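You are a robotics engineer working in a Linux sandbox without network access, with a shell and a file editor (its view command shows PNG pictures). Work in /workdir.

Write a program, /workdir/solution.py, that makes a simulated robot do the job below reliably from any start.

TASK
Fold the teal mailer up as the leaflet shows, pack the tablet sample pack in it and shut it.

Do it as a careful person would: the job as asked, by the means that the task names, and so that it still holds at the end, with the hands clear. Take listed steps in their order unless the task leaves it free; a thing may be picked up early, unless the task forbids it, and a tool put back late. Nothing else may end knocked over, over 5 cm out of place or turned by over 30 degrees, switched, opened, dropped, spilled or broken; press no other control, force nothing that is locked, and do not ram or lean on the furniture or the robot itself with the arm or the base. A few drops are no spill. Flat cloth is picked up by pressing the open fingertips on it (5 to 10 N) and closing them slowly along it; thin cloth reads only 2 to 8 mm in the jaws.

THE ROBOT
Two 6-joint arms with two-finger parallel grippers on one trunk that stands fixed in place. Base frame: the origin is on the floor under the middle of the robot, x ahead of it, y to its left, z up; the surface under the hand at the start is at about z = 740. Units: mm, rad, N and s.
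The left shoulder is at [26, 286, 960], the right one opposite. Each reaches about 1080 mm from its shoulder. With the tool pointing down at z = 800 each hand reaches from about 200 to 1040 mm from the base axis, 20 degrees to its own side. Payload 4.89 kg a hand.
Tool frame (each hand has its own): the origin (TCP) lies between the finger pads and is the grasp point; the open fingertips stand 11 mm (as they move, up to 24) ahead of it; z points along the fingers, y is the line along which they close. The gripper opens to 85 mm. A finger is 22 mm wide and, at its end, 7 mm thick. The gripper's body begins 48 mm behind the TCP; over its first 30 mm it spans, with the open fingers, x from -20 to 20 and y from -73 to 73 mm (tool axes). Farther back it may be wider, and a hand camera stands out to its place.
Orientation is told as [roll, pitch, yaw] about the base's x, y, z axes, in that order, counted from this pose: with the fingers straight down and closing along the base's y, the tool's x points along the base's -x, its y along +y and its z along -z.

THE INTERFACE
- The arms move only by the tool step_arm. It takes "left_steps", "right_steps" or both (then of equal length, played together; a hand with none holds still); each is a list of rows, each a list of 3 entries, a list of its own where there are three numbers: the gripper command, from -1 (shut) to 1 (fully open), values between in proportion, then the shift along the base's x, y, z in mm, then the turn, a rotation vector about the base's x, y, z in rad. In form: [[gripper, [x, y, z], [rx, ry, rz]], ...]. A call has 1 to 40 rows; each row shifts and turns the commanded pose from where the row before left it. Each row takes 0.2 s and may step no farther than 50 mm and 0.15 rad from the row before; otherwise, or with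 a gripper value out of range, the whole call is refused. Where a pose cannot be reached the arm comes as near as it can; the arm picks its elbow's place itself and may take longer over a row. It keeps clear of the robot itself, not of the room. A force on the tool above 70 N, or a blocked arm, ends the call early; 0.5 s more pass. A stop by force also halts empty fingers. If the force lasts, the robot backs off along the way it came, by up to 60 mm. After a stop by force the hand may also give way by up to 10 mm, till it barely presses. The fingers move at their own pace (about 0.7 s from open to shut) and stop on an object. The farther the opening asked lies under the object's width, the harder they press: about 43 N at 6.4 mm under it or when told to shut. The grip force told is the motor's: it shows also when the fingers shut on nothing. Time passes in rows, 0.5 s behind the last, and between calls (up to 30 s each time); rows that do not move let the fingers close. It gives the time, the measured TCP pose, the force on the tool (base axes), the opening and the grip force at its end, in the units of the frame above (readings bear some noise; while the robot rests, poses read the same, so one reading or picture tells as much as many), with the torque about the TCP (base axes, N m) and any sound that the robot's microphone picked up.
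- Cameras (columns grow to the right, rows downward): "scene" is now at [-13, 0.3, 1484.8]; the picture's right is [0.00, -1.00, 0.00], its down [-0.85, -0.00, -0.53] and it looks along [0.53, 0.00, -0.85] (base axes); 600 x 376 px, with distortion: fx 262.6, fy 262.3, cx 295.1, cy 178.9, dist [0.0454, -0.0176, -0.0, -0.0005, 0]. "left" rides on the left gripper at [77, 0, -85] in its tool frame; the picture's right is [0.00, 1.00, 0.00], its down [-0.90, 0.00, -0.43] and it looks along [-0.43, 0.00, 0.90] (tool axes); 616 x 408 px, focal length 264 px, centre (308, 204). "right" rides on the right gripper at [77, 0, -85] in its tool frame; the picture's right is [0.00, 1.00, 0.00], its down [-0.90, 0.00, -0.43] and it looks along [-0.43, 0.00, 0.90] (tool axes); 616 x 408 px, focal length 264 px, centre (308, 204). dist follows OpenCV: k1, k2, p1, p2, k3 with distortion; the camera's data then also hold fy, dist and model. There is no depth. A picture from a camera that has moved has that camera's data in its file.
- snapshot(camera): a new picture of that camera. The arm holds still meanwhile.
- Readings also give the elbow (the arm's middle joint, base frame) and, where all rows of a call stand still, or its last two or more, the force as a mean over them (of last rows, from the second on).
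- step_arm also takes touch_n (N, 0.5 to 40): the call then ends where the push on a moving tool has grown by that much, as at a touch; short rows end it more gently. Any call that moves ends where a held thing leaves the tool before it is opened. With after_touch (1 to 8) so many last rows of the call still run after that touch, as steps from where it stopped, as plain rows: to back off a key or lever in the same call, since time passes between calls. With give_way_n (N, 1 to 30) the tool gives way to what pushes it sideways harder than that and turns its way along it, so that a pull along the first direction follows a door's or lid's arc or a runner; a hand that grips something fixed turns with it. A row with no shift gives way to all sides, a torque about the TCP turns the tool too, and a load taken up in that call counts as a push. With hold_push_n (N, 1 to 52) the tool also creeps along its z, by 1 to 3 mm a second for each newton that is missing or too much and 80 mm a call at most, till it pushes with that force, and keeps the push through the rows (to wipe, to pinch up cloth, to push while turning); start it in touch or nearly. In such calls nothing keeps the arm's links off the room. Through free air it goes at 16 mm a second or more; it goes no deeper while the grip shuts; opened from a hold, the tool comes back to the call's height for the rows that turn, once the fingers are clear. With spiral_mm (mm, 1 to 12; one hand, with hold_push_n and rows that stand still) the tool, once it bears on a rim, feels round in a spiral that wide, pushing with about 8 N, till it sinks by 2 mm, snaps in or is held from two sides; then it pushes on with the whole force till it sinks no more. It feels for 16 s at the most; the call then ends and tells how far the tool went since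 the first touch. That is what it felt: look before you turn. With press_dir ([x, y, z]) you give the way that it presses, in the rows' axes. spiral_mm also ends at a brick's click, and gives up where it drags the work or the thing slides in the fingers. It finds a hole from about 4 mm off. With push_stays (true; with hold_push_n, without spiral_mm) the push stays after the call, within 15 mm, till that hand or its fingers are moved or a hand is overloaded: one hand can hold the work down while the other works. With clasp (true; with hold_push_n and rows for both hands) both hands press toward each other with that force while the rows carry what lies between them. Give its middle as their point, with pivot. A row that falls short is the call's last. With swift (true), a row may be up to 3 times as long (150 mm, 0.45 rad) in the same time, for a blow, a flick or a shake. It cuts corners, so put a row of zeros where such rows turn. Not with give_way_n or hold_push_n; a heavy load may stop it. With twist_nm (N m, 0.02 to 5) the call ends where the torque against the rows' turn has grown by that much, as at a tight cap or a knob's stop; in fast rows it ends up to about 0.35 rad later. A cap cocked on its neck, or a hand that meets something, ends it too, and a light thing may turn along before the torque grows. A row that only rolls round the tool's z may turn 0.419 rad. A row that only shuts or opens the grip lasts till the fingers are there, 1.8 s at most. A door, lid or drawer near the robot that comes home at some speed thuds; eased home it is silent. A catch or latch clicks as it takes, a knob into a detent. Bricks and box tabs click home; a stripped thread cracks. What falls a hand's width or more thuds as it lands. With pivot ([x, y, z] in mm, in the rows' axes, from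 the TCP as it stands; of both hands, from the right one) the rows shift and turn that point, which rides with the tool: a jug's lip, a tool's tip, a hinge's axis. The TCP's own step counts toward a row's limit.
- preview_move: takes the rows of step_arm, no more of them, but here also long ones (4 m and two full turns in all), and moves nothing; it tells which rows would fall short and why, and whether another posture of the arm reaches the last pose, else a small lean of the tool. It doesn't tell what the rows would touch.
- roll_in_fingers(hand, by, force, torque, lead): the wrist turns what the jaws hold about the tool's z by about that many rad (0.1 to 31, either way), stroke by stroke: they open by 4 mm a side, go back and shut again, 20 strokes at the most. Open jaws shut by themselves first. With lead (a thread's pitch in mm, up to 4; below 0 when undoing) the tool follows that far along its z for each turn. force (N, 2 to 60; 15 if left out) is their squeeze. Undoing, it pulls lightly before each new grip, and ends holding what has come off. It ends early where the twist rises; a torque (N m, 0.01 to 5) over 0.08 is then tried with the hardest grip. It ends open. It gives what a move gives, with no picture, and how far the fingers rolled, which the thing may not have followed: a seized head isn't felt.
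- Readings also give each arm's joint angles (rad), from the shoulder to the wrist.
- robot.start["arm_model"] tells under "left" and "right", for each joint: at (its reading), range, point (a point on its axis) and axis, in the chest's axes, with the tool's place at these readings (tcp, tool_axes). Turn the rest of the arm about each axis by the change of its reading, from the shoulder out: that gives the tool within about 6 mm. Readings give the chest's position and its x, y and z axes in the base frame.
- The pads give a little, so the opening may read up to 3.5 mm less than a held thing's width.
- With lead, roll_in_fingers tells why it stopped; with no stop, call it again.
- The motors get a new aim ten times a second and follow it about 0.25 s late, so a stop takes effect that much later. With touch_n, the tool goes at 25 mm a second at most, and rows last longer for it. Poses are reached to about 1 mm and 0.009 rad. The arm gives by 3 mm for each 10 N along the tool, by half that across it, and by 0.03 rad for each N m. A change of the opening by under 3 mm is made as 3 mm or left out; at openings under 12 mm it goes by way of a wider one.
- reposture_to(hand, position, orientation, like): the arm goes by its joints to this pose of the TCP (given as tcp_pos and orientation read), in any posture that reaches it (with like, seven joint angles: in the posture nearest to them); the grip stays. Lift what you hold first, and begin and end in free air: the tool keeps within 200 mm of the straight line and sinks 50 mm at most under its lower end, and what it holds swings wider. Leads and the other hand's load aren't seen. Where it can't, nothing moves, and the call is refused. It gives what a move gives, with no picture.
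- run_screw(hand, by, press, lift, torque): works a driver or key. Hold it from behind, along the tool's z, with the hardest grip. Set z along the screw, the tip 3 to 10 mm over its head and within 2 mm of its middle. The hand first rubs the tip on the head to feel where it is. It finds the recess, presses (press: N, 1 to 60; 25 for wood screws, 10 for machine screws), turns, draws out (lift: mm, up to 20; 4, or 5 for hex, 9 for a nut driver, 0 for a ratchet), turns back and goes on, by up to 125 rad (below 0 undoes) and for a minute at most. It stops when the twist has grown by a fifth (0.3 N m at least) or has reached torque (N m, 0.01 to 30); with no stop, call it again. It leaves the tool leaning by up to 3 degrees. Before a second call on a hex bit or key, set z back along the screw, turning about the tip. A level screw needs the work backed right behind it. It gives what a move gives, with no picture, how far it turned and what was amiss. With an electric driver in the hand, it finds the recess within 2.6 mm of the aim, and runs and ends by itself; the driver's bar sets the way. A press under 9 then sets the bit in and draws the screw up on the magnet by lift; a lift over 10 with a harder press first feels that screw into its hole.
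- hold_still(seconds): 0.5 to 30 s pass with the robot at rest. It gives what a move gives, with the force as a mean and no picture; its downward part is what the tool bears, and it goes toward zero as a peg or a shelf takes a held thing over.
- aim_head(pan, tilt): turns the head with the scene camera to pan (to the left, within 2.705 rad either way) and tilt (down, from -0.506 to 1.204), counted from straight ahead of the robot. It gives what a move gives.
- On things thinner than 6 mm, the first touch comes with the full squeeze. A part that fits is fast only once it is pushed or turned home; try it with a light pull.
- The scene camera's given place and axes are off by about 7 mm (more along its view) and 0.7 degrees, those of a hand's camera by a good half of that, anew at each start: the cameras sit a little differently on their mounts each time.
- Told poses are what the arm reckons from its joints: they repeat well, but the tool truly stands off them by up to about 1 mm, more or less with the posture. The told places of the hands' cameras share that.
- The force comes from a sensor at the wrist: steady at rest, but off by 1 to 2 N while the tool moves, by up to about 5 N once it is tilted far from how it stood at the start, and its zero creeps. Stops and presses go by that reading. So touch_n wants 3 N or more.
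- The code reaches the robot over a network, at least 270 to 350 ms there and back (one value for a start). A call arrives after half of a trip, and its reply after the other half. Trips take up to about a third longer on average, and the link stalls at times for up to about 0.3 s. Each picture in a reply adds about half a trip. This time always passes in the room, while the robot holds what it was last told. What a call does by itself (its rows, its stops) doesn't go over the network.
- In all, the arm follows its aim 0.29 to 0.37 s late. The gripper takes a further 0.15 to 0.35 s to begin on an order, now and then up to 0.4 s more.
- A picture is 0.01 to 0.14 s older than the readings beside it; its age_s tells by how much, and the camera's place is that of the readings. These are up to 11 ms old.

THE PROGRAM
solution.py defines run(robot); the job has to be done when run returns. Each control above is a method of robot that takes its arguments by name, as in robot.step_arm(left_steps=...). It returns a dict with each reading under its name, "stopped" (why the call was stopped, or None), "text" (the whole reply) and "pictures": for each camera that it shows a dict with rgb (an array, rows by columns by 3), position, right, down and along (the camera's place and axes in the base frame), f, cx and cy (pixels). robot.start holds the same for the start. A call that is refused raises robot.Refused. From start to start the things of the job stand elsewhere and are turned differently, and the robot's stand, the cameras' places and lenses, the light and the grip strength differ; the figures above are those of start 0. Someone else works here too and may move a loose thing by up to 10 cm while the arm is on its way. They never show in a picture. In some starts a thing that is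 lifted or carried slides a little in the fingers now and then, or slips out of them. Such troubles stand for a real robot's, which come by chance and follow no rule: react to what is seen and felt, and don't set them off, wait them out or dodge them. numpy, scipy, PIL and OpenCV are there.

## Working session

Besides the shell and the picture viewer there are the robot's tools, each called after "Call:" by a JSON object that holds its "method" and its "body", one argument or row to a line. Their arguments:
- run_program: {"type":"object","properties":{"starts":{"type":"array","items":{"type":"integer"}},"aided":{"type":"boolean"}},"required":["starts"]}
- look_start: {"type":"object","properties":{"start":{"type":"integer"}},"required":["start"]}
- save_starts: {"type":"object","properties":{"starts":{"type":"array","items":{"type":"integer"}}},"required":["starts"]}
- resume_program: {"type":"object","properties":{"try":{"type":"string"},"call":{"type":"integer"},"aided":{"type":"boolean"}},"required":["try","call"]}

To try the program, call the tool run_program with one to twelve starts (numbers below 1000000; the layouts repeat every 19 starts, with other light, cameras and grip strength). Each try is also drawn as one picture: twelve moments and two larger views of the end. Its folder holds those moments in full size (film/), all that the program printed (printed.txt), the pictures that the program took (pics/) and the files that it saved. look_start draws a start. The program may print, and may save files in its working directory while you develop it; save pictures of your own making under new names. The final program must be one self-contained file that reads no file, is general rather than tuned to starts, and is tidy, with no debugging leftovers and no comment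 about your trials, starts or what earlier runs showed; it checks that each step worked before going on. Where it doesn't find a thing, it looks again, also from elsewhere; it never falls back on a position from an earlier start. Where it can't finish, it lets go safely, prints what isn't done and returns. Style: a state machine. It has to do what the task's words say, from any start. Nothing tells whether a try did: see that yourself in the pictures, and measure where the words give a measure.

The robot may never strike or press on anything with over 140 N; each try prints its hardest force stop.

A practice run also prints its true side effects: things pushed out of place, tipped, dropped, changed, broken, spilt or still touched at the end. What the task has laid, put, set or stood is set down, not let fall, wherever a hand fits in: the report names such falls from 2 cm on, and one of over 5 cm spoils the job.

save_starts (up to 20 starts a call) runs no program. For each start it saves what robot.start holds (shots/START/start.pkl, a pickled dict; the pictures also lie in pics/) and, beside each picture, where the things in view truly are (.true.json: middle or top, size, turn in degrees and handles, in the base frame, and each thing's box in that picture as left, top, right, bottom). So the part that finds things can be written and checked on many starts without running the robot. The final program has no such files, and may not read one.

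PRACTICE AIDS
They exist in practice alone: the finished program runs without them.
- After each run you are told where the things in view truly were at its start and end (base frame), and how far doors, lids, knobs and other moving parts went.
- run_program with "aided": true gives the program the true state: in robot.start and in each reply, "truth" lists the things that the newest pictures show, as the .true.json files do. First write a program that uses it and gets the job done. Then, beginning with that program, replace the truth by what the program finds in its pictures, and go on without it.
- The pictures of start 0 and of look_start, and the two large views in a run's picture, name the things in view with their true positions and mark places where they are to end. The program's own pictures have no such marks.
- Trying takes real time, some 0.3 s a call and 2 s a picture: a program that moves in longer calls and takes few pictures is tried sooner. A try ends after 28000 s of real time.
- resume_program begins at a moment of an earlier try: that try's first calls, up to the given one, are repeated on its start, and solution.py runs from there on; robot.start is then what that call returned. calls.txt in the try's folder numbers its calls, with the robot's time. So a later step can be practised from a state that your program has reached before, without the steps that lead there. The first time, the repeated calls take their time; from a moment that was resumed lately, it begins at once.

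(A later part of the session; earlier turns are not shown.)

```bash
cd /workdir; cat parts/job.py
```

```text
from plan import *

TRIES = 5
PATIENCE = 1500.0                  # seconds for the whole job
RETURNED_TO = ("park_pack", "back_wall", "pack", "shut")   # states that also judge the work of others
SIDE_CREASES = ("outer", "top", "inner")
LATCHED = (89.5, 93, 86.5)         # their bends in a finished side
SIDE_SHAPES = [(0, 0, 0), (25, 5, 5), (48, 22, 5), (48, 48, 45), (60, 60, 60), LATCHED]
LID_SHAPES = [(lid, tuck) for lid in range(-8, 65, 12) for tuck in range(-60, 61, 20)] + [(72, 95), (81, 90), (90, 89)]


class Job(Folds):
    """The state machine. Each state does one step, checks it and names the state that follows."""

    def __init__(self, robot):
        super().__init__(Arms(robot))
        self.robot, self.sight = robot, Sight(robot)
        self.table = self.work = None
        self.holder = self.presser = None   # the hand that grips the front wall, and the one that bears on a side

    def run(self, state=("survey",)):
        tries = Counter()
        while state != ("done",):
            tries[state] += 1
            if tries[state] > TRIES * (2 if state[0] in RETURNED_TO else 1) or self.arms.reading["t"] > PATIENCE:
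                self.let_go()
                return print("Not done: the step '%s' and all that follows it." % " ".join(state))
            try:
                self.log('=' + " ".join(state))
                state = getattr(self, state[0])(*state[1:])
            except (Trouble, self.robot.Refused) as trouble:
                print("Step '%s': %s." % (" ".join(state), trouble))
                self.log('TROUBLE %s' % trouble)
                self.let_go()
        print("The mailer is folded, packed and shut.")

    def look(self):
        self.sight.box = self.box
        self.sight.look()
        self.box = self.sight.box

    def approach(self, ways):
        """Brings hands near along ways(), and follows the mailer if it has been moved meanwhile."""
        for _ in range(TRIES):
            before = self.box
            self.arms.move(ways())
            self.look()
            if self.box.near(before, 8, 4):
                return
        raise Trouble("the mailer does not lie still")

    def overhead(self, hand, camera=None):
        """A pose from which a hand's camera sees the whole blank."""
        out = -SIDE[hand] * Y
        above = Frame(self.box.point(MIDDLE), 0)
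        return above.tips(170 * out - 30 * X + 300 * Z, leaning(out, 18), -X if camera is None else camera)

    def withdraw(self, hands=HANDS):
        """Takes hands off the mailer, to where they wait and watch."""
        if self.holder in hands:
            self.arms.move({self.holder: self.leave_front_wall(self.holder)})
            self.holder = None
        if self.presser in hands:
            self.presser = None
        at_work = self.work and self.box.near(self.work, 250, 30) and self.sight.bend("front") > 60
        self.arms.move({hand: self.make_room(hand) if at_work else self.over(hand, self.overhead(hand), 150) for hand in hands})

    def let_go(self):
        """After a trouble: sets down and opens what is held, and lifts the hands straight off."""
        try:
            for hand in HANDS:
                if self.holds_pack(hand):
                    self.lower_load(hand)
                opening = min(OPEN, self.arms.width(hand) + 14) if self.arms.width(hand) > 1 else 0
                self.arms.move({hand: [shifted(self.arms.pose[hand], 0, opening=opening)] * 3})
            self.holder = self.presser = None
            self.arms.move({hand: [shifted(pose, -20 * pose.axes[:, 2], SLOW), shifted(pose, 70 * Z - 40 * pose.axes[:, 2], STEADY)]
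                            for hand, pose in self.arms.pose.items() if pose.tcp[2] < TABLE + 250})
            if self.box:
                self.withdraw()
                self.look()
        except (Trouble, self.robot.Refused) as trouble:
            print("While letting go: %s." % trouble)

    def lower_load(self, hand):
        rows = [[2 * self.arms.pose[hand].opening / OPEN - 1, [0, 0, -4], [0, 0, 0]]] * 25
        self.arms.read(self.robot.step_arm(**{hand + "_steps": rows}, touch_n=6))
        self.arms.pose[hand] = self.arms.measured(hand)._replace(opening=self.arms.pose[hand].opening)

    def hold_front(self, hand):
        """The hand takes the front wall, brings the mailer back to its place if need be, and pins it down."""
        if self.holder != hand:
            self.withdraw([other(hand)])
            self.approach(lambda: {hand: self.above_front_wall(hand)})
            self.take_front_wall(hand)
            self.holder = hand
        if not self.box.near(self.work, 20, 6):
            self.carry(hand, None, glide(self.box, self.work), escort=other(hand))
        self.arms.move({hand: [self.pin(hand)]})
        self.sight.expect({"front": 90})
        self.look()

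    def hold_side(self, hand):
        """The hand holds the finished tray down by the top of its side."""
        if self.presser == hand:
            return
        if not self.box.near(self.work, 20, 6) and self.lid_slope() < 15:
            self.hold_front(hand)
        self.withdraw()
        self.approach(lambda: {hand: self.hold_wall(hand, 0)[:-2]})
        self.arms.move({hand: self.hold_wall(hand)[-2:]})
        self.presser = hand

    def handy(self, frames, middle):
        """The side of these frames, X or -X, for a hand's camera that keeps the wrist nearest to a yaw."""
        yaws = np.degrees(np.unwrap(np.radians([frame.yaw for frame in frames])))
        return X if abs(wrap(yaws.mean() - middle)) > 90 else -X

    def find_pack(self):
        """Looks for the pack in the last pictures, then from high over its last place and over the mailer."""
        for lookout in (self.sight.pack or self.box, self.box, None):
            if self.sight.locate_pack():
                return self.sight.pack
            if lookout:
                self.arms.move({"left": self.over("left", Frame(lookout.origin, 0).tips(vec(-30, 60, 300), -Z, Y), 300)})
                self.sight.snap(("scene", "left"))
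        raise Trouble("the pack is not in sight")

    def take_pack(self, place):
        """The left hand picks the pack up, to bring it to a place; gives the side of the hand's camera."""
        for _ in range(TRIES):
            pack = self.sight.pack
            camera = self.handy([pack, alike(place, pack)], -50)
            self.arms.move({"left": self.over("left", self.pack_grip(pack, camera, 80, 70), 110)})
            self.sight.snap(("scene", "left"))
            self.sight.pack = alike(self.find_pack(), pack)
            if self.sight.pack.near(pack, 12, 10):
                self.pick_pack("left", self.sight.pack, camera)
                return camera
        raise Trouble("the pack does not lie still")

    def packed(self):
        """Whether the last pictures show the pack lying on the tray's floor."""
        for view in self.sight.views:
            pack = self.sight.find_pack(view, self.box.origin[2] + CARD, self.box.origin)
            if pack and np.all(np.abs(self.box.local(pack_corners(pack))[:, :2]) < (92, 62)):
                self.log('inside %s' % self.box.local(pack.origin).round())
                return True
        return False

    def lid_slope(self):
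        return self.sight.bend("back") + self.sight.bend("lid") - 90

    def survey(self):
        """Finds the blank, the pack and the room on the table, and learns how the cameras sit."""
        self.arms.move({hand: [shifted(pose, Z * max(0.0, TABLE + 330 - pose.tcp[2]))] for hand, pose in self.arms.pose.items()})
        for pan in (None, 0.0, 0.5, -0.5):
            if pan is not None:
                self.arms.read(self.robot.aim_head(pan=pan, tilt=0.95))
            with suppress(Trouble):
                self.sight.calibrate(self.sight.snap(["scene"]))
                break
        else:
            raise Trouble("the blank is not in sight")
        self.box, views = self.sight.box, list(self.sight.views)
        for cameras in ((Y, -Y), (-X, -X)):
            self.arms.move({hand: [self.overhead(hand, camera)] for hand, camera in zip(HANDS, cameras)})
            views += self.sight.snap()
        self.sight.calibrate(views)
        self.box = self.sight.box
        self.find_pack()
        self.table = Table(self.sight, [view for view in views if view.camera == "scene"])
        self.work = self.table.back.frame
        self.log('work %s %s' % (self.table.back_hand, [(p.frame.origin.round().tolist(), float(p.frame.yaw)) for p in (self.table.back, self.table.sides)]))
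        return ("park_pack",)

    def park_pack(self):
        """Sets the pack aside if it lies where the blank or the hands have to go."""
        flat = self.sight.bend("front") < 68
        start = self.table.front_place(self.box) if flat else self.box
        free = self.table.free_of(self.box, start)
        pack = self.find_pack()
        place = self.table.pack_place(free, pack)
        now, then = (lookup(self.table.pack_margin(free, p.yaw), p.origin) for p in (pack, place))
        self.log('margin %.0f %.0f %s' % (now, then, place.origin))
        if now >= min(5, then - 15):
            return ("turn_blank",) if not flat else ("front_wall",) if start.near(self.box, 9, 1) else ("slide_blank",)
        camera = self.take_pack(place)
        self.set_pack_down("left", alike(place, self.sight.pack), camera)
        self.sight.pack = place
        self.withdraw()
        self.look()
        return ("park_pack",)

    def slide_blank(self):
        """Slides the flat blank to where both hands reach its front wall."""
        hand, planned, goal = other(front_hand(self.box)), self.box, self.table.front_place(self.box)
        heading = np.degrees(np.arctan2(*(goal.origin - planned.origin)[1::-1]))
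        camera = self.handy([Frame(goal.origin, heading)], Arms.FREE_YAW[hand])
        self.approach(lambda: {hand: self.over(hand, shifted(self.sliding(heading, camera), 65 * Z), 65)})
        if self.box.near(planned, 15, 6):
            self.slide(hand, self.sliding(heading, camera), goal)
        self.withdraw()
        self.look()
        return ("park_pack",)

    def front_wall(self):
        def hover():
            poses = self.front_wall_start(hand, camera)[1:]
            return {h: self.over(h, shifted(pose, 65 * Z), 65) for h, pose in zip((hand, other(hand)), poses)}

        hand = front_hand(self.box)
        camera, planned = self.handy([self.box], -2 * Arms.FREE_YAW[other(hand)]), self.box
        self.approach(hover)
        if self.box.near(planned, 15, 6):
            self.sight.doubt(["front"], steps(0, 100, 5))
            self.raise_front_wall(hand, camera, self.sight.bend("front"))
            self.sight.expect({"left front ear": -8, "right front ear": -8})
        self.withdraw()
        self.look()
        return ("park_pack",)

    def turn_blank(self):
        """Slides the blank by its front wall to the work place."""
        route = self.table.route(self.box, self.work)
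        camera = self.handy([self.box] + route, -45)
        self.arms.move({"right": self.over("right", shifted(self.overhead("right"), -120 * Y), 150)})
        self.approach(lambda: {"left": self.above_front_wall("left", camera)})
        self.take_front_wall("left", camera)
        self.carry("left", camera, self.table.route(self.box, self.work))
        self.holder = "left"
        self.withdraw(HANDS if camera[0] > 0 else ["right"])
        self.look()
        return ("back_wall",) if self.box.near(self.work, 20, 6) else ("turn_blank",)

    def back_crease(self):
        self.hold_front(other(self.table.back_hand))
        self.holder = None
        self.sight.doubt(["back"], steps(0, 48, 4))
        self.crease_back_wall(self.table.back_hand)
        self.look()
        return ("back_wall",)

    def back_wall(self):
        def hover():
            beside, holding = self.back_wall_start(hand, self.sight.bend("back"))
            return {hand: self.over(hand, shifted(beside, 90 * SIDE[hand] * self.box.axes @ X), 90),
                    other(hand): self.over(other(hand), shifted(holding, 60 * Z), 80)}

        hand = self.table.back_hand
        if self.sight.bend("back") >= 80:
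            self.work = self.table.sides.frame
            return ("ears", "right")
        if self.sight.bend("back") < 18:
            return ("back_crease",)
        if not self.box.near(self.work, 30, 8):
            self.hold_front(other(hand))
            self.withdraw()
        self.approach(hover)
        for names, options in ((["back"], steps(0, 104, 4)), (["lid"], steps(-12, 28, 4)), (["front"], steps(72, 92, 4))):
            self.sight.doubt(names, options)
        self.raise_back_wall(hand, self.sight.bend("back"))
        self.sight.expect({"back": 90, "left back ear": -28, "right back ear": -28})
        self.look()
        return ("back_wall",)

    def ears(self, hand):
        names = [hand + " back ear", hand + " front ear"]
        self.hold_front(other(hand))
        self.sight.doubt(["back"], steps(70, 98, 4))
        for name in names:
            self.sight.doubt([name], steps(-30, 90, 8))
        self.fold_ears(hand)
        self.sight.expect(dict.fromkeys(names, 87))
        self.look()
        if min(map(self.sight.bend, names)) < 65:
            return ("ears", hand)
        return ("ears", "left") if hand == "right" else ("straighten",)

    def straighten(self):
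        self.hold_front("right")
        self.sight.doubt(["back"], steps(74, 98, 3))
        self.right_back_wall("left")
        self.withdraw(["left"])
        self.look()
        self.arms.clicks = 0
        return ("side", "left") if self.sight.bend("back") >= 84 else ("straighten",)

    def side(self, hand):
        """Rolls a side over the ears and presses it till its two tabs click into the floor."""
        names, ears = [hand + " " + name for name in SIDE_CREASES], {hand + " back ear": 90, hand + " front ear": 90}
        self.hold_front(other(hand))
        outer, top, inner = map(self.sight.bend, names)
        self.sight.doubt(names, SIDE_SHAPES)
        if top + inner < 60:
            self.raise_side(hand)
        if outer < 84:
            self.roll_inner_wall(hand, top + inner >= 60)
        for along, force in ((0, 35), (12, 48), (-12, 48), (25, 52), (-25, 52)):
            self.seat_side(hand, along, force)
            if self.arms.clicks >= 2:
                break
        self.withdraw([hand])
        self.sight.expect(ears)
        self.look()
        if self.sight.bend(names[0]) < 84:
            self.arms.clicks = 0
        if not self.arms.clicks:
            return ("side", hand)
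        self.arms.clicks = 0
        self.sight.fix(dict(zip(names, LATCHED), **ears))
        if hand == "left":
            return ("side", "right")
        self.sight.fix({"front": 90, "back": 90})
        return ("pack",)

    def pack(self):
        if self.packed():
            return ("wing", "left")
        self.hold_side("right")
        self.sight.locate_pack()
        self.take_pack(self.box)
        self.put_pack_in("left")
        self.withdraw()
        self.look()
        return ("pack",)

    def wing(self, hand):
        self.hold_front(other(hand))
        self.sight.doubt([hand + " wing"], steps(0, 100, 5))
        self.sight.doubt(["lid"], steps(-12, 28, 4))
        self.fold_wing(hand, self.lid_slope())
        self.look()
        if self.sight.bend(hand + " wing") < 80:
            return ("wing", hand)
        self.sight.fix({hand + " wing": 95})
        return ("wing", "right") if hand == "left" else ("tuck",)

    def tuck(self):
        self.hold_side("right")
        self.sight.doubt(["lid", "tuck"], LID_SHAPES)
        self.fold_tuck("left", self.lid_slope(), self.sight.bend("tuck"))
        self.withdraw(["left"])
        self.look()
        return ("shut",)

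    def shut(self):
        if self.lid_slope() > 78:
            return ("done",)
        if self.sight.bend("tuck") < 25:
            return ("tuck",)
        self.hold_side("right")
        self.sight.doubt(["lid", "tuck"], LID_SHAPES)
        self.shut_lid("left", self.corner_tuck("left", self.lid_slope(), self.sight.bend("tuck")))
        self.withdraw()
        self.arms.wait(3)
        self.look()
        return ("shut",)


def run(robot):
    Job(robot).run()
```

```bash
cd /workdir; cat parts/motion.py; cat parts/vision.py
```

```text
import re
from collections import Counter, namedtuple
from contextlib import suppress

import cv2
import numpy as np
from scipy.linalg import block_diag
from scipy.spatial.transform import Rotation

HANDS = ("left", "right")
X, Y, Z = np.eye(3)
TOOL_DOWN = np.diag([-1.0, 1.0, -1.0])
OPEN = 85.0
STIFFNESS = 2.3            # N for each mm that a hand is told to go into a surface
FAST, STEADY, SLOW, CREEP = 50.0, 20.0, 8.0, 3.0   # mm a row
MOST_CALLS = 16            # for one move


class Trouble(Exception):
    """A step did not go as planned."""


def sin(degrees):
    return np.sin(np.radians(degrees))


def cos(degrees):
    return np.cos(np.radians(degrees))


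def vec(*values):
    return np.array(values, float)


def unit(v):
    return np.asarray(v, float) / np.linalg.norm(v)


def turn(axis, degrees):
    return cv2.Rodrigues(np.radians(degrees) * np.asarray(axis, float))[0]


def wrap(degrees):
    return (degrees + 180.0) % 360.0 - 180.0


def steps(first, last, most):
    """Evenly spaced values from first to last, no farther apart than most."""
    return np.linspace(first, last, int(np.ceil(abs(last - first) / most)) + 1)


def leaning(toward, degrees):
    """The direction of a tool that points down with its wrist leaning toward a side."""
    return -sin(degrees) * unit(toward) - cos(degrees) * Z


def fingertip_reach(opening):
    """How far the fingertips stand ahead of the TCP."""
    return np.sqrt(57.5 ** 2 - (opening / 2 - 5.7) ** 2) - 33.6


Pose = namedtuple("Pose", "tcp axes opening pace")


class Frame:
    """An upright frame on the table; poses of the hands are given in it."""

    def __init__(self, origin, yaw):
        self.origin, self.yaw, self.axes = np.array(origin, float), wrap(yaw), turn(Z, yaw)

    def point(self, local):
        return self.origin + np.asarray(local, float) @ self.axes.T

    def local(self, point):
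        return (np.asarray(point, float) - self.origin) @ self.axes

    def near(self, frame, distance, degrees):
        return np.linalg.norm(frame.origin - self.origin) < distance and abs(wrap(frame.yaw - self.yaw)) < degrees

    def tips(self, point, along, camera, opening=0.0, pace=FAST, finger=None, against=None):
        """The pose with the middle between the fingertips at point.

        finger: the pad's end of the finger on that side is at point instead.
        against: the shut fingertips touch a surface with this normal at point.
        """
        z = unit(along)
        x = unit(camera - z * np.dot(camera, z))
        y = np.cross(z, x)
        tip = np.array(point, float)
        if finger is not None:
            tip -= y * np.sign(y @ finger) * opening / 2
        if against is not None:
            tip += against * (11 * abs(x @ against) + (7 + opening / 2) * abs(y @ against))
        tcp = self.point(tip - z * fingertip_reach(opening))
        return Pose(tcp, self.axes @ np.column_stack([x, y, z]), opening, pace)


def shifted(pose, by, pace=None, opening=None):
    return Pose(pose.tcp + by, pose.axes, pose.opening if opening is None else opening, pace or pose.pace)


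class Arms:
    """Turns lists of poses into rows of step_arm and keeps the commanded poses."""

    FREE_YAW = {"left": -30.0, "right": 30.0}   # the middle of each wrist's range

    def __init__(self, robot):
        self.robot, self.reading, self.clicks = robot, robot.start, 0
        self.pose = {hand: self.measured(hand) for hand in HANDS}

    def read(self, reading):
        self.reading = reading
        self.clicks += (reading.get("heard") or "").count("click")

    def measured(self, hand):
        axes = Rotation.from_euler("xyz", self.reading[hand + "_orientation"]).as_matrix() @ TOOL_DOWN
        return Pose(np.array(self.reading[hand + "_tcp_pos"], float), axes, min(OPEN, self.width(hand)), FAST)

    def width(self, hand):
        return self.reading[hand + "_gripper_width"]

    def squeeze(self, hand):
        return self.reading[hand + "_grip_force"]

    def force(self, hand):
        return np.array(self.reading[hand + "_contact_force"], float)

    def lean_and_yaw(self, hand, axes):
        """Splits an orientation into a lean from straight down and a yaw within the wrist's range."""
        axis = np.cross(-Z, axes[:, 2])
        lean = axis / max(np.linalg.norm(axis), 1e-9) * np.arccos(np.clip(-axes[2, 2], -1, 1))
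        flat = cv2.Rodrigues(-lean)[0] @ axes @ TOOL_DOWN
        middle = self.FREE_YAW[hand]
        return np.append(lean, np.radians(middle + wrap(np.degrees(np.arctan2(flat[1, 0], flat[0, 0])) - middle)))

    def refine(self, hand, way):
        """One pose for each row of the way."""
        poses, last = [], self.pose[hand]
        for pose in way:
            a, b = self.lean_and_yaw(hand, last.axes), self.lean_and_yaw(hand, pose.axes)
            lean, yaw = np.linalg.norm(b[:2] - a[:2]), abs(b[3] - a[3])
            tilt = max(np.linalg.norm(a[:2]), np.linalg.norm(b[:2]))
            swing = np.sqrt(lean ** 2 + yaw ** 2 + 2 * lean * yaw * np.sin(tilt / 2))
            count = max(1, np.linalg.norm(pose.tcp - last.tcp) / (pose.pace * 0.999), swing / 0.149)
            for share in np.linspace(0, 1, int(np.ceil(count)) + 1)[1:]:
                angles = a + share * (b - a)
                axes = cv2.Rodrigues(angles[:3])[0] @ turn(Z, np.degrees(angles[3])) @ TOOL_DOWN
                poses.append(pose._replace(tcp=last.tcp + share * (pose.tcp - last.tcp), axes=axes))
            last = pose
        return poses

    def rows(self, hand, poses):
        rows = []
        for pose in poses:
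            last, self.pose[hand] = self.pose[hand], pose
            rows.append([float(2 * pose.opening / OPEN - 1), (pose.tcp - last.tcp).tolist(),
                         Rotation.from_matrix(pose.axes @ last.axes.T).as_rotvec().tolist()])
        return rows

    def move(self, ways, holding=None):
        """Plays the ways, {hand: poses}, together. holding names a hand that must keep its load."""
        goals = {hand: self.refine(hand, way or [self.pose[hand]]) for hand, way in ways.items()}
        for _ in range(MOST_CALLS):
            todo = {hand: self.refine(hand, own) for hand, own in goals.items()}
            count = min(40, max(map(len, todo.values())))
            poses = {hand: (own + (own[-1:] or [self.pose[hand]]) * count)[:count] for hand, own in todo.items()}
            self.read(self.robot.step_arm(**{hand + "_steps": self.rows(hand, own) for hand, own in poses.items()}))
            if self.reading["stopped"]:
                ends, done = dict(self.pose), self.follow_stop(poses, holding)
                goals = {hand: todo.get(hand, [])[done:] or [ends[hand]] for hand in HANDS}
            else:
                done = self.follow_shortfall(poses)
                goals = {hand: own[max(1, done + len(own) - len(todo[hand])):] for hand, own in goals.items()}
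            if not any(goals.values()):
                return
        raise Trouble("the hands do not get to their poses")

    def follow_stop(self, poses, holding):
        """Gives the count of rows that were played before a stop; both hands go on from where they stand."""
        stop = self.reading["stopped"]
        done = int(re.search(r"row (\d+)|$", stop).group(1) or 1) - 1
        for hand in HANDS:
            self.pose[hand] = self.measured(hand)._replace(opening=(poses[hand][done] if hand in poses else self.pose[hand]).opening)
        if "left the tool" not in stop or holding and holding + " hand" in stop:
            raise Trouble(stop)
        return done

    def follow_shortfall(self, poses):
        """Gives the count of rows that were played: a call ends at the first that an arm does not quite reach."""
        short = {key.split()[0]: text for key, text in self.reading.items() if "out of reach" in key}
        done = min([int(re.search(r"\d+", text).group()) for text in short.values()] + list(map(len, poses.values())))
        for hand, own in poses.items():
            self.pose[hand] = self.measured(hand)._replace(opening=own[done - 1].opening) if hand in short else own[done - 1]
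            if np.linalg.norm(self.pose[hand].tcp - own[done - 1].tcp) > 45:
                raise Trouble("the %s hand does not reach" % hand)
        return done

    def wait(self, seconds):
        self.read(self.robot.hold_still(seconds=seconds))
from folds import *


CAMERAS = ("scene",) + HANDS
TABLE = 740.0
PACK = vec(110, 52, 28)
CREASE_RADIUS = 4.0
CELL = 5.0
GRID = np.stack(np.meshgrid(np.arange(50, 1200, CELL), np.arange(-800, 700, CELL)), -1)


def mailer_panels():
    """name: (parent, point on the crease, direction away from it, outline), in the flat blank."""
    def both_sides(*half):
        return list(half) + [(-u, v) for u, v in half[::-1]]

    panels = {"base": (None, (0, 0), (0, 0), both_sides((93, -56.5), (93, 56.5))),
              "front": ("base", (0, -56.5), (0, -1), both_sides((90, -111), (90, -56.5))),
              "back": ("base", (0, 56.5), (0, 1), both_sides((90, 56.5), (90, 111.5))),
              "lid": ("back", (0, 111.5), (0, 1), both_sides((82, 111.5), (82, 221))),
              "tuck": ("lid", (0, 221), (0, 1), both_sides((77, 221), (77, 248), (71, 262), (57, 268)))}
    ear = [(90, 59), (141.5, 59), (141.5, 93.2), (116, 107.2), (90, 108.9)]
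    for hand, side in SIDE.items():
        for name, parent, outline in (
                ("front ear", "front", [(u, -v) for u, v in ear]), ("back ear", "back", ear),
                ("wing", "lid", [(82, 113), (98, 120), (113, 135), (127, 160), (127, 197.4), (82, 213.3)]),
                ("outer", "base", [(93, -57), (148, -57), (148, 57), (93, 57)]),
                ("top", hand + " outer", [(148, -53), (155, -53), (155, 53), (148, 53)]),
                ("inner", hand + " top", [(155, -53), (207, -50.4), (207, 50.4), (155, 53)])):
            panels[hand + " " + name] = (parent, (side * outline[0][0], 0), (side, 0), [(side * u, v) for u, v in outline])
    return panels


class Model:
    """The mailer's shape. A state is x, y, z, yaw and then the bend of each crease."""

    def __init__(self):
        panels = mailer_panels()
        self.names = list(panels)
        self.creases = [(self.names.index(parent), vec(*point, 0), np.cross(vec(*away, 0), Z))
                        for parent, point, away, _ in list(panels.values())[1:]]
        self.outlines, self.borders, samples = [], [], []
        for index, (*_, outline) in enumerate(panels.values()):
            corners = np.array([(*corner, 0) for corner in outline], float)
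            corners = corners[::1 if np.cross(corners[1] - corners[0], corners[2] - corners[1])[2] > 0 else -1]
            edges = np.roll(corners, -1, 0) - corners
            normals = np.array([unit(np.cross(edge, Z)) for edge in edges])
            self.outlines.append(corners)
            self.borders.append((normals, (normals * corners).sum(1)))
            for corner, edge, normal in zip(corners, edges, normals):
                count = int(np.linalg.norm(edge) // 6)
                samples += [(index, corner + edge * (k + 0.5) / count, normal) for k in range(count)]
        self.panel, self.points, self.normals = map(np.array, zip(*samples))
        self.cut = ~np.any([self.within(i, self.points + 0.3 * self.normals) for i in range(len(panels))], 0)

    def slot(self, name):
        """Where a crease stands in a state."""
        return 3 + self.names.index(name)

    def within(self, index, points):
        normals, offsets = self.borders[index]
        return (points @ normals.T < offsets).all(-1)

    def place(self, state):
        """The turn and shift that take each panel from the flat blank to its place."""
        turns, shifts = [turn(Z, state[3])], [state[:3] + HALF * Z]
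        for (parent, point, axis), bend in zip(self.creases, state[4:]):
            turns.append(turns[parent] @ turn(axis, bend))
            shifts.append(shifts[parent] + (turns[parent] - turns[-1]) @ point)
        return np.array(turns), np.array(shifts)

    def edge_points(self, state):
        turns, shifts = self.place(state)
        return np.einsum("nij,nj->ni", turns[self.panel], self.points) + shifts[self.panel]

    def faces(self, state):
        return [corners @ t.T + s for corners, t, s in zip(self.outlines, *self.place(state))]

    def first_hit(self, state, eye, points):
        """How far, as a share of the way from the eye to each point, the sight line first meets another panel."""
        nearest = np.full(len(points), np.inf)
        for index, (t, s) in enumerate(zip(*self.place(state))):
            start, way = (eye - s) @ t, (points - eye) @ t
            share = -start[2] / np.where(np.abs(way[:, 2]) < 1e-6, 1e-6, way[:, 2])
            hit = self.within(index, start + share[:, None] * way) & (share > 0) & (self.panel != index)
            nearest[hit] = np.minimum(nearest, share)[hit]
        return nearest


def is_teal(rgb):
    r, g, b = np.moveaxis(rgb, -1, 0)
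    return (g - r > 0.3 * g + 6) & (np.abs(b - g) < 0.45 * (g - r) + 4)


def is_wood(rgb):
    r, g, b = np.moveaxis(rgb, -1, 0)
    return (r - b > 0.26 * r + 3) & (r > g) & (g > b) & (r > 75)


def is_blue(rgb):
    r, g, b = np.moveaxis(rgb, -1, 0)
    return (b - r > 0.15 * b + 5) & (b - g > 0.1 * b + 3) & (b - g > 0.8 * (g - r))


def mailer_evidence(rgb):
    """1 where the mailer is, -1 where it is not, and less where a hand or an arm may hide it."""
    return np.select([is_teal(rgb), is_wood(rgb), rgb.min(-1) > 150], [1.0, -1.0, -0.3]).astype(np.float32)


def pack_evidence(rgb):
    return np.select([is_blue(rgb), is_wood(rgb) | is_teal(rgb), rgb.max(-1) > 70], [1.0, -1.0, 0.8]).astype(np.float32)


def painted(shape, polygons):
    """A mask of the convex hulls of these sets of pixels."""
    mask = np.zeros(shape[:2], np.uint8)
    for corners in polygons:
        cv2.fillConvexPoly(mask, cv2.convexHull(np.round(corners * 16).astype(np.int32)), 1, shift=4)
    return mask


def on_grid(points):
    return (points[..., :2] - GRID[0, 0]) / CELL


def pack_corners(pack):
    return pack.point([(u, v, z) for u in (-0.5, 0.5) for v in (-0.5, 0.5) for z in (0, 1)] * PACK)


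def alike(pack, other):
    """The same pack's frame, end for end if that brings it nearer to the other's yaw."""
    return Frame(pack.origin, other.yaw + wrap(2 * (pack.yaw - other.yaw)) / 2)


class View:
    """One picture. mount is the correction of its camera: a shift and a turn (degrees) in its own axes."""

    def __init__(self, camera, picture, mount):
        self.camera, self.mount, self.rgb = camera, mount, np.asarray(picture["rgb"], np.float32)
        self.told = vec(*picture["position"]), np.array([picture[k] for k in ("right", "down", "along")], float).T
        self.focal, self.centre = vec(picture["f"], picture.get("fy", picture["f"])), vec(picture["cx"], picture["cy"])
        self.distortion = picture.get("dist", [0.0] * 5)
        u, _, vt = np.linalg.svd(self.told[1])
        self.told = self.told[0], u @ vt

    @property
    def eye(self):
        return self.told[0] + self.told[1] @ self.mount[:3]

    def project(self, points):
        seen = (points - self.eye) @ self.told[1] @ turn(self.mount[3:], 1)
        x, y = np.moveaxis(seen[..., :2] / np.maximum(seen[..., 2:], 20), -1, 0).clip(-2, 2)
        (k1, k2, p1, p2, k3), r = self.distortion, x * x + y * y
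        gain = 1 + np.polyval([k3, k2, k1, 0], np.minimum(r, 2))
        return self.centre + self.focal * np.stack([x * gain + 2 * p1 * x * y + p2 * (r + 2 * x * x),
                                                    y * gain + 2 * p2 * x * y + p1 * (r + 2 * y * y)], -1)

    def colours(self, pixels):
        return cv2.remap(self.rgb, pixels.astype(np.float32), None, cv2.INTER_LINEAR)

    def from_above(self, level):
        """The picture laid on the grid at this height; black where it shows nothing."""
        return self.colours(self.project(np.dstack([GRID, np.full(GRID.shape[:2], level)])))

    def shadow(self, solids, level):
        """The cells at this height that these convex solids hide."""
        eye = self.eye
        return painted(GRID.shape, [on_grid(eye + (s - eye) * (level - eye[2]) / (s[:, 2:] - eye[2])) for s in solids])


Edges = namedtuple("Edges", "index normal target found missing")


def match_edges(model, state, view, reach):
    """Looks, up to reach mm from each edge that the view should show, for where the teal ends."""
    turns = model.place(state)[0][model.panel]
    points, outward, face = model.edge_points(state), np.einsum("nij,nj->ni", turns, model.normals), turns[:, :, 2]
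    sight = points - view.eye
    sight /= np.linalg.norm(sight, axis=1)[:, None]
    across = np.cross(np.cross(face, outward), sight)
    across *= np.sign((across * outward).sum(1))[:, None] / np.linalg.norm(across, axis=1)[:, None]
    pixels = view.project(points)
    normal = (view.project(points + np.cross(face, outward)) - pixels) @ [[0, 1], [-1, 0]]
    normal /= np.linalg.norm(normal, axis=1)[:, None] + 1e-9
    scale = ((view.project(points + across) - pixels) * normal).sum(1)
    normal, scale = normal * np.sign(scale)[:, None], np.abs(scale)
    facing = (face * sight).sum(1)
    rise, run = (face * across).sum(1), (outward * across).sum(1)
    offset = np.where(model.cut, -HALF * np.sign(facing) * rise, HALF - CREASE_RADIUS * (np.abs(rise) + run - 1))
    backed = np.isfinite([model.first_hit(state, view.eye, points + beyond * across) for beyond in (1, 4)]).any(0)
    shown = (model.first_hit(state, view.eye, points) > 0.995) & (np.abs(facing) > 0.15)
    shown &= ((pixels > 4) & (pixels < vec(*view.rgb.shape[1::-1]) - 5)).all(1)
    shown &= ~backed | model.cut & (-2 * offset * scale > 1.3)
    index = np.flatnonzero(shown)
    if not len(index):
        return Edges(index, normal[index], pixels[index], np.zeros(0, bool), np.zeros(0, bool))

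    window = np.maximum(reach * scale[index], 2.0)[:, None]
    along = np.arange(-np.ceil(window.max()) - 4, np.ceil(window.max()) + 4.1, 0.5)
    start = pixels[index] + normal[index] * (offset * scale)[index, None]
    colours = view.colours(start[:, None] + along[:, None] * normal[index, None])
    tint = colours[..., 1] - colours[..., 0]
    drop = np.roll(tint, 2, 1) - np.roll(tint, -2, 1)
    beyond = np.roll(colours, -8, 1)
    peak = (drop >= np.roll(drop, 1, 1)) & (drop > np.roll(drop, -1, 1)) & (drop > 12) & (np.abs(along) <= window)
    peak &= is_teal(np.roll(colours, 5, 1)) & ~is_teal(np.roll(colours, -3, 1))
    peak &= np.where(backed[index, None], is_teal(np.roll(colours, -14, 1)) | is_teal(beyond), beyond[..., 0] > 70)
    best = np.argmax(peak * np.minimum(drop, 60) / (1 + (along / window) ** 2), 1)
    rows = np.arange(len(index))
    low, mid, high = (drop[rows, (best + k) % len(along)] for k in (-1, 0, 1))
    shift = along[best] + 0.25 * (high - low) / np.maximum(2 * mid - low - high, 1e-3)
    found = peak[rows, best]
    middle = colours[:, len(along) // 2]
    return Edges(index, normal[index], pixels[index] + normal[index] * shift[:, None], found,
                 ~found & (is_teal(middle) | is_wood(middle)))


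def fit(model, views, state, spread, mounts, mount_weight, reaches=(16, 12, 8, 5, 3, 2, 2)):
    """The state and camera mounts that lay the model's edges on the pictures' edges, and how firm they are."""
    def residuals(values):
        mounts.flat = values[len(state):]
        points = model.edge_points(values[:len(state)])
        return np.concatenate([((view.project(points[e.index]) - e.target) * e.normal).sum(1)[e.found]
                               for view, e in zip(views, edges)])

    first = np.append(state, mounts)
    values, prior = first.copy(), block_diag(np.diag(spread ** -2.0), mount_weight)
    for reach in reaches:
        edges = [match_edges(model, values[:len(state)], view, reach) for view in views]
        for _ in range(3):
            error = residuals(values)
            slopes = np.column_stack([(residuals(values + 0.01 * e) - error) / 0.01 for e in np.eye(len(values))])
            weight = 1 / (1 + (error / (0.25 * reach)) ** 2) / (0.5 * reach) ** 2
            firmness = slopes.T @ (slopes * weight[:, None]) + prior
            values -= np.linalg.solve(firmness, slopes.T @ (weight * error) + prior @ (values - first))
        residuals(values)
    return values[:len(state)], np.linalg.inv(firmness)


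class Sight:
    """Keeps what the cameras have told: the mailer's state, the pack's place and their own mounts."""

    MOUNT_SPREAD = vec(7, 7, 10, 0.7, 0.7, 0.7, *[4, 4, 4, 0.4, 0.4, 0.4] * 2)

    def __init__(self, robot):
        self.robot, self.model, self.pack = robot, Model(), None
        self.views, self.fixed, self.doubts = [], [], []
        self.mounts, self.mount_weight = np.zeros((len(CAMERAS), 6)), np.diag(self.MOUNT_SPREAD ** -2)
        self.state = vec(*GRID.mean((0, 1)), TABLE, 0, *[0] * len(self.model.creases))

    @property
    def box(self):
        return Frame(self.state[:3], self.state[3])

    @box.setter
    def box(self, frame):
        self.state[:4] = *frame.origin, frame.yaw

    def bend(self, name):
        return self.state[self.model.slot(name)]

    def expect(self, bends):
        for name, bend in bends.items():
            self.state[self.model.slot(name)] = bend

    def fix(self, bends):
        """Notes bends that cannot change any more."""
        self.expect(bends)
        self.fixed += map(self.model.slot, bends)

    def doubt(self, names, options):
        """Notes creases that are about to be bent; the next look picks their bends from these options."""
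        self.doubts.append((names, options))

    def snap(self, cameras=CAMERAS):
        self.views = [View(camera, self.robot.snapshot(camera=camera)["pictures"][camera], self.mounts[CAMERAS.index(camera)])
                      for camera in cameras]
        return self.views

    def search(self, view, distance, degrees):
        """The state in which the mailer, shifted and turned up to so much, best covers the teal in a view."""
        level, (column, row) = self.state[2], np.round(on_grid(self.state)).astype(int)
        evidence, best = mailer_evidence(view.from_above(level)), (-np.inf, None)
        shifts = GRID - GRID[row, column]
        for yaw in steps(-degrees, degrees, 4):
            state = self.state + np.eye(len(self.state))[3] * yaw
            shadow = view.shadow(self.model.faces(state), level).astype(np.float32)
            score = cv2.filter2D(evidence, -1, shadow, anchor=(int(column), int(row)), borderType=cv2.BORDER_CONSTANT)
            score[np.linalg.norm(shifts, axis=-1) > distance] = -np.inf
            state[:2] += shifts.reshape(-1, 2)[score.argmax()]
            best = max(best, (score.max(), state), key=lambda found: found[0])
        return best[1]

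    def support(self, views, state, reach=2.5):
        """How many of the edge points that should show are there, and how many are not."""
        edges = [match_edges(self.model, state, view, reach) for view in views]
        return sum(e.found.sum() for e in edges), sum(e.missing.sum() for e in edges)

    def choose(self, views, state, names, options):
        """The state with those bends of the named creases, out of the options, that agree best with the views."""
        def agreement(trial):
            faces, (found, missing) = self.model.faces(trial), self.support(views, trial, 4)
            covered = sum((e * painted(e.shape, map(view.project, faces))).sum() for view, e in zip(views, evidence))
            return covered / 40 + found - missing

        evidence, trials = [mailer_evidence(view.rgb) for view in views], np.tile(state, (len(options), 1))
        trials[:, [self.model.slot(name) for name in names]] = np.reshape(options, (len(options), -1))
        return max(trials, key=agreement)

    def refined(self, views, state):
        for names, options in self.doubts:
            state = self.choose(views, state, names, options)
        spread = np.append(vec(10, 10, 0.01, 4), np.where(np.abs(state[4:]) < 2, 0.7, 5.0))
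        spread[self.fixed] = 0.3
        spread[[self.model.slot(name) for names, _ in self.doubts for name in names]] = 8
        mounts = self.mounts.copy()
        state, _ = fit(self.model, views, state, spread, self.mounts, self.mount_weight)
        found, missing = self.support(views, state)
        self.mounts[:] = mounts
        return state, found, missing

    def look(self):
        """Finds the mailer anew: where it was, else near by, else anywhere."""
        views = self.snap()
        results = [self.refined(views, self.state)]
        for share, distance, degrees in ((0.15, 150, 48), (0.4, 900, 180)):
            state, found, missing = max(results, key=lambda result: result[1] - result[2])
            if missing > share * found or found < 60:
                results.append(self.refined(views, self.search(views[0], distance, degrees)))
        state, found, missing = max(results, key=lambda result: result[1] - result[2])
        self.note(state, found, missing, len(results))
        if missing > 0.4 * found or found < 60:
            raise Trouble("the mailer does not show as expected")
        self.state, self.doubts = state, []

    def note(self, *a):
        pass

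    def calibrate(self, views):
        """Finds the flat blank, and with it how the cameras truly sit."""
        self.mounts[:] = 0
        spread = np.append(vec(20, 20, 0.01, 5), np.full(len(self.model.creases), 0.01))
        state, doubt = fit(self.model, views, self.search(views[0], 900, 180), spread, self.mounts,
                           np.diag(self.MOUNT_SPREAD ** -2), (24, 20, 16, 12, 8, 5, 3, 2, 2))
        for view in views:
            found, missing = self.support([view], state)
            self.note(state, found, missing, view.camera)
            if missing > 0.25 * found or found < 50:
                raise Trouble("the views of the flat blank do not agree")
        self.state, self.mount_weight = state, np.linalg.inv(doubt[len(state):, len(state):])

    def find_pack(self, view, level, near=None):
        """The pack's frame, lying at this height, or None. near: a point within 200 mm of it."""
        def cover(place):
            mask = painted(evidence.shape, [view.project(pack_corners(Frame((*place[:2], level), place[2])))])
            return mask, (evidence * mask).sum()

        evidence, best = pack_evidence(view.rgb), (0.0, None)
        blue = cv2.dilate(is_blue(view.from_above(level + PACK[2] / 2)).astype(np.uint8), np.ones((3, 3), np.uint8))
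        _, _, stats, middles = cv2.connectedComponentsWithStats(blue)
        areas = stats[:, cv2.CC_STAT_AREA] * CELL ** 2
        for middle in GRID[0, 0] + CELL * middles[(areas > 1500) & (areas < 16000)]:
            if near is not None and np.linalg.norm(middle - near[:2]) > 200:
                continue
            place = max((vec(*middle, yaw) for yaw in range(0, 180, 15)), key=lambda p: cover(p)[1])
            for stride in [8] * 5 + [4, 4, 4, 2, 2, 2, 1, 1, 1, 0.5, 0.5]:
                place = max([place] + [place + stride * sign * e for e in np.eye(3) for sign in (-1, 1)], key=lambda p: cover(p)[1])
            mask, _ = cover(place)
            if mask.sum() > 100:
                rim = cv2.dilate(mask, np.ones((9, 9), np.uint8)) > cv2.dilate(mask, np.ones((3, 3), np.uint8))
                score = evidence[mask > 0].mean() - evidence[rim].mean()
                best = max(best, (score, Frame((*place[:2], level), place[2])), key=lambda found: found[0])
        self.score = best[0]
        return best[1] if best[0] > 1.1 else None

    def locate_pack(self):
        """Renews the pack's place from the last pictures, if they show it; those from the hands count first."""
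        for near in (self.pack and self.pack.origin, None):
            for view in self.views[::-1]:
                pack = self.find_pack(view, self.state[2], near)
                if pack:
                    self.pack = pack
                    return True
        return False
```

```bash
cd /workdir; python mkfinal.py && python -c "import solution" && cp solution.py tmp/final_v2.py; python sim/places2.py 035_start1011,030_start4 2>&1 | tail -20
```

```text
1567 lines; used once: []
035_start1011 front sup 132  | r [ 320 -145] -80 sc-14 room 22 sup 40 [] | [460   0] -90 sc-9 room 35 sup 130 []
030_start4 front sup 130  | r [ 320 -145] -80 sc-16 room 21 sup 35 [] | [460   0] -90 sc-9 room 35 sup 130 []
```

Call:
{"method": "run_program", "body": {
  "starts": [1011,3002,3004,3006,3007,3008,3010,3014,3016,3017,3019,3020]
}}

```text
start 1011: the program ran to its end; ended at 581 s after 239 calls; force stops 0; side effects: none; picture: runs/040_start1011/film.png
truly, at the start (base frame, mm): teal mailer middle [410.0, -225.0, 741.0], turned 20.0 degrees; tablet sample pack middle [315.0, 179.0, 754.0], turned -128.0 degrees; teal mailer inside top [409.0, -221.0, 743.0], turned 20.0 degrees; teal mailer right lid wing middle [449.0, -33.0, 741.0], turned to 0.0 degrees (shut 90.0, open 0.0); mailer leaflet middle [759.0, -104.0, 873.0], turned -84.0 degrees; teal mailer right back ear middle [490.0, -108.0, 741.0], turned to 0.0 degrees (shut 90.0, open 0.0); teal mailer right inner wall middle [582.0, -163.0, 741.0], turned to 0.0 degrees (shut 90.0, open 0.0); teal mailer right wall top middle [553.0, -173.0, 741.0], turned to 0.0 degrees (shut 90.0, open 0.0); wiring chart middle [717.0, -736.0, 873.0], turned -90.0 degrees; teal mailer right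 outer wall middle [524.0, -184.0, 741.0], turned to -0.0 degrees (shut 90.0, open 0.0); teal mailer lid middle [353.0, -69.0, 741.0], turned to -0.0 degrees (shut 90.0, open 0.0); teal mailer tuck flap middle [327.0, 5.0, 741.0], turned to -0.0 degrees (shut 90.0, open 0.0); teal mailer right front ear middle [547.0, -264.0, 741.0], turned to -0.0 degrees (shut 90.0, open 0.0); teal mailer back wall middle [382.0, -146.0, 741.0], turned to -0.0 degrees (shut 90.0, open 0.0); teal mailer front wall middle [439.0, -304.0, 741.0], turned to 0.0 degrees (shut 90.0, open 0.0); yellow plug middle [370.0, -494.0, 747.0], turned 0.0 degrees
truly, at the end (base frame, mm): teal mailer right wall top middle [459.0, -89.0, 796.0], turned to 92.8 degrees (shut 90.0, open 0.0); teal mailer left wall top middle [456.0, 92.0, 796.0], turned to 92.5 degrees (shut 90.0, open 0.0); teal mailer right outer wall middle [459.0, -92.0, 769.0], turned to 89.5 degrees (shut 90.0, open 0.0); teal mailer left outer wall middle [456.0, 95.0, 769.0], turned to 89.5 degrees (shut 90.0, open 0.0); teal mailer right inner wall middle [459.0, -85.0, 769.0], turned to 86.5 degrees (shut 90.0, open 0.0); teal mailer right lid wing middle [459.0, -79.0, 774.0], turned to 94.0 degrees (shut 90.0, open 0.0); teal mailer left lid wing middle [457.0, 83.0, 774.0], turned to 92.6 degrees (shut 90.0, open 0.0); teal mailer left inner wall middle [456.0, 88.0, 769.0], turned to 86.8 degrees (shut 90.0, open 0.0); teal mailer lid middle [458.0, 2.0, 794.0], turned to 91.3 degrees (shut 90.0, open 0.0); teal mailer front wall middle [401.0, 1.0, 769.0], turned to 89.4 degrees (shut 90.0, open 0.0); teal mailer tuck flap middle [404.0, 1.0, 768.0], turned to 88.2 degrees (shut 90.0, open 0.0); teal mailer back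 wall middle [514.0, 2.0, 769.0], turned to 91.0 degrees (shut 90.0, open 0.0); yellow plug middle [370.0, -494.0, 747.0], turned 0.0 degrees; mailer leaflet middle [759.0, -104.0, 873.0], turned -84.0 degrees; green plug middle [290.0, -494.0, 747.0], turned 0.0 degrees; red plug middle [330.0, -538.0, 747.0], turned 0.0 degrees
truly, parts that move: teal mailer right lid wing turns from 90 (shut) to 0 (open) degrees: 0 at the start, 0 to 162.4 on the way, 94 at the end; teal mailer right back ear turns from 90 (shut) to 0 (open) degrees: 0 at the start, -59.8 to 152.2 on the way, 90 at the end; teal mailer right inner wall turns from 90 (shut) to 0 (open) degrees: 0 at the start, 0 to 101.7 on the way, 86.5 at the end; teal mailer right wall top turns from 90 (shut) to 0 (open) degrees: 0 at the start, 0 to 99.3 on the way, 92.8 at the end; teal mailer right outer wall turns from 90 (shut) to 0 (open) degrees: -0 at the start, -0 to 90.5 on the way, 89.5 at the end; teal mailer lid turns from 90 (shut) to 0 (open) degrees: -0 at the start, -22.5 to 91.4 on the way, 91.3 at the end; teal mailer tuck flap turns from 90 (shut) to 0 (open) degrees: -0 at the start, -0 to 114.3 on the way, 88.2 at the end; teal mailer right front ear turns from 90 (shut) to 0 (open) degrees: -0 at the start, -26.7 to 154.5 on the way, 89.5 at the end
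The mailer is folded, packed and shut.

start 3002: the program ran to its end; ended at 559 s after 243 calls; force stops 0; side effects: none; picture: runs/040_start3002/film.png
truly, at the start (base frame, mm): teal mailer middle [462.0, -131.0, 741.0], turned -58.0 degrees; tablet sample pack middle [451.0, 106.0, 754.0], turned -131.0 degrees; teal mailer inside top [465.0, -129.0, 743.0], turned -58.0 degrees; teal mailer right inner wall middle [559.0, -285.0, 741.0], turned to 0.0 degrees (shut 90.0, open 0.0); teal mailer right wall top middle [543.0, -260.0, 741.0], turned to 0.0 degrees (shut 90.0, open 0.0); teal mailer left lid wing middle [549.0, 45.0, 741.0], turned to 0.0 degrees (shut 90.0, open 0.0); teal mailer right outer wall middle [526.0, -234.0, 741.0], turned to -0.0 degrees (shut 90.0, open 0.0); teal mailer left back ear middle [470.0, 10.0, 741.0], turned to 0.0 degrees (shut 90.0, open 0.0); yellow plug middle [470.0, -544.0, 747.0], turned 0.0 degrees; teal mailer right front ear middle [453.0, -272.0, 741.0], turned to -0.0 degrees (shut 90.0, open 0.0); teal mailer right back ear middle [593.0, -184.0, 741.0], turned to 0.0 degrees (shut 90.0, open 0.0); teal mailer tuck flap middle [669.0, 0.0, 741.0], turned to -0.0 degrees (shut 90.0, open 0.0); teal mailer lid middle [602.0, -42.0, 741.0], turned to -0.0 degrees (shut 90.0, open 0.0); teal mailer left inner wall middle [364.0, 23.0, 741.0], turned to 0.0 degrees (shut 90.0, open 0.0); teal mailer left wall top middle [381.0, -3.0, 741.0], turned to 0.0 degrees (shut 90.0, open 0.0); teal mailer left outer wall middle [397.0, -29.0, 741.0], turned to -0.0 degrees (shut 90.0, open 0.0)
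truly, at the end (base frame, mm): teal mailer right wall top middle [476.0, -178.0, 796.0], turned to 93.3 degrees (shut 90.0, open 0.0); teal mailer left wall top middle [471.0, 2.0, 796.0], turned to 92.4 degrees (shut 90.0, open 0.0); teal mailer right outer wall middle [476.0, -181.0, 769.0], turned to 89.5 degrees (shut 90.0, open 0.0); teal mailer left outer wall middle [471.0, 6.0, 769.0], turned to 89.5 degrees (shut 90.0, open 0.0); teal mailer right inner wall middle [476.0, -174.0, 769.0], turned to 85.9 degrees (shut 90.0, open 0.0); teal mailer left inner wall middle [471.0, -2.0, 769.0], turned to 86.9 degrees (shut 90.0, open 0.0); teal mailer right lid wing middle [476.0, -168.0, 774.0], turned to 96.1 degrees (shut 90.0, open 0.0); teal mailer left lid wing middle [472.0, -8.0, 774.0], turned to 94.7 degrees (shut 90.0, open 0.0); teal mailer lid middle [474.0, -88.0, 794.0], turned to 91.3 degrees (shut 90.0, open 0.0); teal mailer front wall middle [417.0, -89.0, 769.0], turned to 89.3 degrees (shut 90.0, open 0.0); teal mailer tuck flap middle [420.0, -89.0, 768.0], turned to 88.2 degrees (shut 90.0, open 0.0); teal mailer back wall middle [529.0, -86.0, 769.0], turned to 91.1 degrees (shut 90.0, open 0.0); yellow plug middle [470.0, -544.0, 747.0], turned 0.0 degrees; green plug middle [390.0, -544.0, 747.0], turned 0.0 degrees; red plug middle [430.0, -588.0, 747.0], turned 0.0 degrees; blue plug middle [350.0, -588.0, 747.0], turned 0.0 degrees
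truly, parts that move: teal mailer right inner wall turns from 90 (shut) to 0 (open) degrees: 0 at the start, 0 to 111 on the way, 85.9 at the end; teal mailer right wall top turns from 90 (shut) to 0 (open) degrees: 0 at the start, 0 to 99.3 on the way, 93.3 at the end; teal mailer left lid wing turns from 90 (shut) to 0 (open) degrees: 0 at the start, 0 to 164 on the way, 94.7 at the end; teal mailer right outer wall turns from 90 (shut) to 0 (open) degrees: -0 at the start, -0 to 90.5 on the way, 89.5 at the end; teal mailer left back ear turns from 90 (shut) to 0 (open) degrees: 0 at the start, -61.7 to 151.8 on the way, 89.5 at the end; teal mailer right front ear turns from 90 (shut) to 0 (open) degrees: -0 at the start, -14.5 to 153.7 on the way, 89.5 at the end; teal mailer right back ear turns from 90 (shut) to 0 (open) degrees: 0 at the start, -61.7 to 151.8 on the way, 89.5 at the end; teal mailer tuck flap turns from 90 (shut) to 0 (open) degrees: -0 at the start, -0 to 113.8 on the way, 88.2 at the end
The mailer is folded, packed and shut.

start 3004: the program ran to its end; ended at 586 s after 245 calls; force stops 0; side effects: none; picture: runs/040_start3004/film.png
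truly, at the start (base frame, mm): teal mailer middle [414.0, -125.0, 741.0], turned -172.0 degrees; tablet sample pack middle [405.0, 59.0, 754.0], turned -151.0 degrees; teal mailer inside top [415.0, -129.0, 743.0], turned -172.0 degrees; teal mailer tuck flap middle [449.0, -368.0, 741.0], turned to -0.0 degrees (shut 90.0, open 0.0); teal mailer left lid wing middle [539.0, -276.0, 741.0], turned to 0.0 degrees (shut 90.0, open 0.0); mailer leaflet middle [807.0, -116.0, 873.0], turned -88.0 degrees; teal mailer left front ear middle [516.0, -27.0, 741.0], turned to -0.0 degrees (shut 90.0, open 0.0); yellow plug middle [420.0, -544.0, 747.0], turned 0.0 degrees; teal mailer lid middle [438.0, -290.0, 741.0], turned to -0.0 degrees (shut 90.0, open 0.0); teal mailer left inner wall middle [595.0, -99.0, 741.0], turned to 0.0 degrees (shut 90.0, open 0.0); teal mailer left back ear middle [539.0, -191.0, 741.0], turned to 0.0 degrees (shut 90.0, open 0.0); teal mailer left wall top middle [565.0, -103.0, 741.0], turned to 0.0 degrees (shut 90.0, open 0.0); teal mailer left outer wall middle [534.0, -108.0, 741.0], turned to -0.0 degrees (shut 90.0, open 0.0); red plug middle [380.0, -588.0, 747.0], turned 0.0 degrees; teal mailer back wall middle [426.0, -208.0, 741.0], turned to -0.0 degrees (shut 90.0, open 0.0); green plug middle [340.0, -544.0, 747.0], turned 0.0 degrees
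truly, at the end (base frame, mm): teal mailer left wall top middle [472.0, 42.0, 796.0], turned to 92.4 degrees (shut 90.0, open 0.0); teal mailer right wall top middle [471.0, -139.0, 796.0], turned to 93.4 degrees (shut 90.0, open 0.0); teal mailer left outer wall middle [472.0, 45.0, 769.0], turned to 89.5 degrees (shut 90.0, open 0.0); teal mailer right outer wall middle [471.0, -142.0, 769.0], turned to 89.5 degrees (shut 90.0, open 0.0); teal mailer left inner wall middle [472.0, 38.0, 769.0], turned to 86.8 degrees (shut 90.0, open 0.0); teal mailer right inner wall middle [471.0, -135.0, 769.0], turned to 85.8 degrees (shut 90.0, open 0.0); teal mailer left lid wing middle [472.0, 31.0, 774.0], turned to 97.7 degrees (shut 90.0, open 0.0); teal mailer right lid wing middle [471.0, -128.0, 774.0], turned to 97.9 degrees (shut 90.0, open 0.0); teal mailer lid middle [472.0, -48.0, 794.0], turned to 91.1 degrees (shut 90.0, open 0.0); teal mailer tuck flap middle [417.0, -48.0, 768.0], turned to 88.4 degrees (shut 90.0, open 0.0); teal mailer front wall middle [414.0, -48.0, 769.0], turned to 89.2 degrees (shut 90.0, open 0.0); teal mailer back wall middle [527.0, -49.0, 769.0], turned to 91.2 degrees (shut 90.0, open 0.0); yellow plug middle [420.0, -544.0, 747.0], turned 0.0 degrees; green plug middle [340.0, -544.0, 747.0], turned 0.0 degrees; red plug middle [380.0, -588.0, 747.0], turned 0.0 degrees; mailer leaflet middle [807.0, -116.0, 873.0], turned -88.0 degrees
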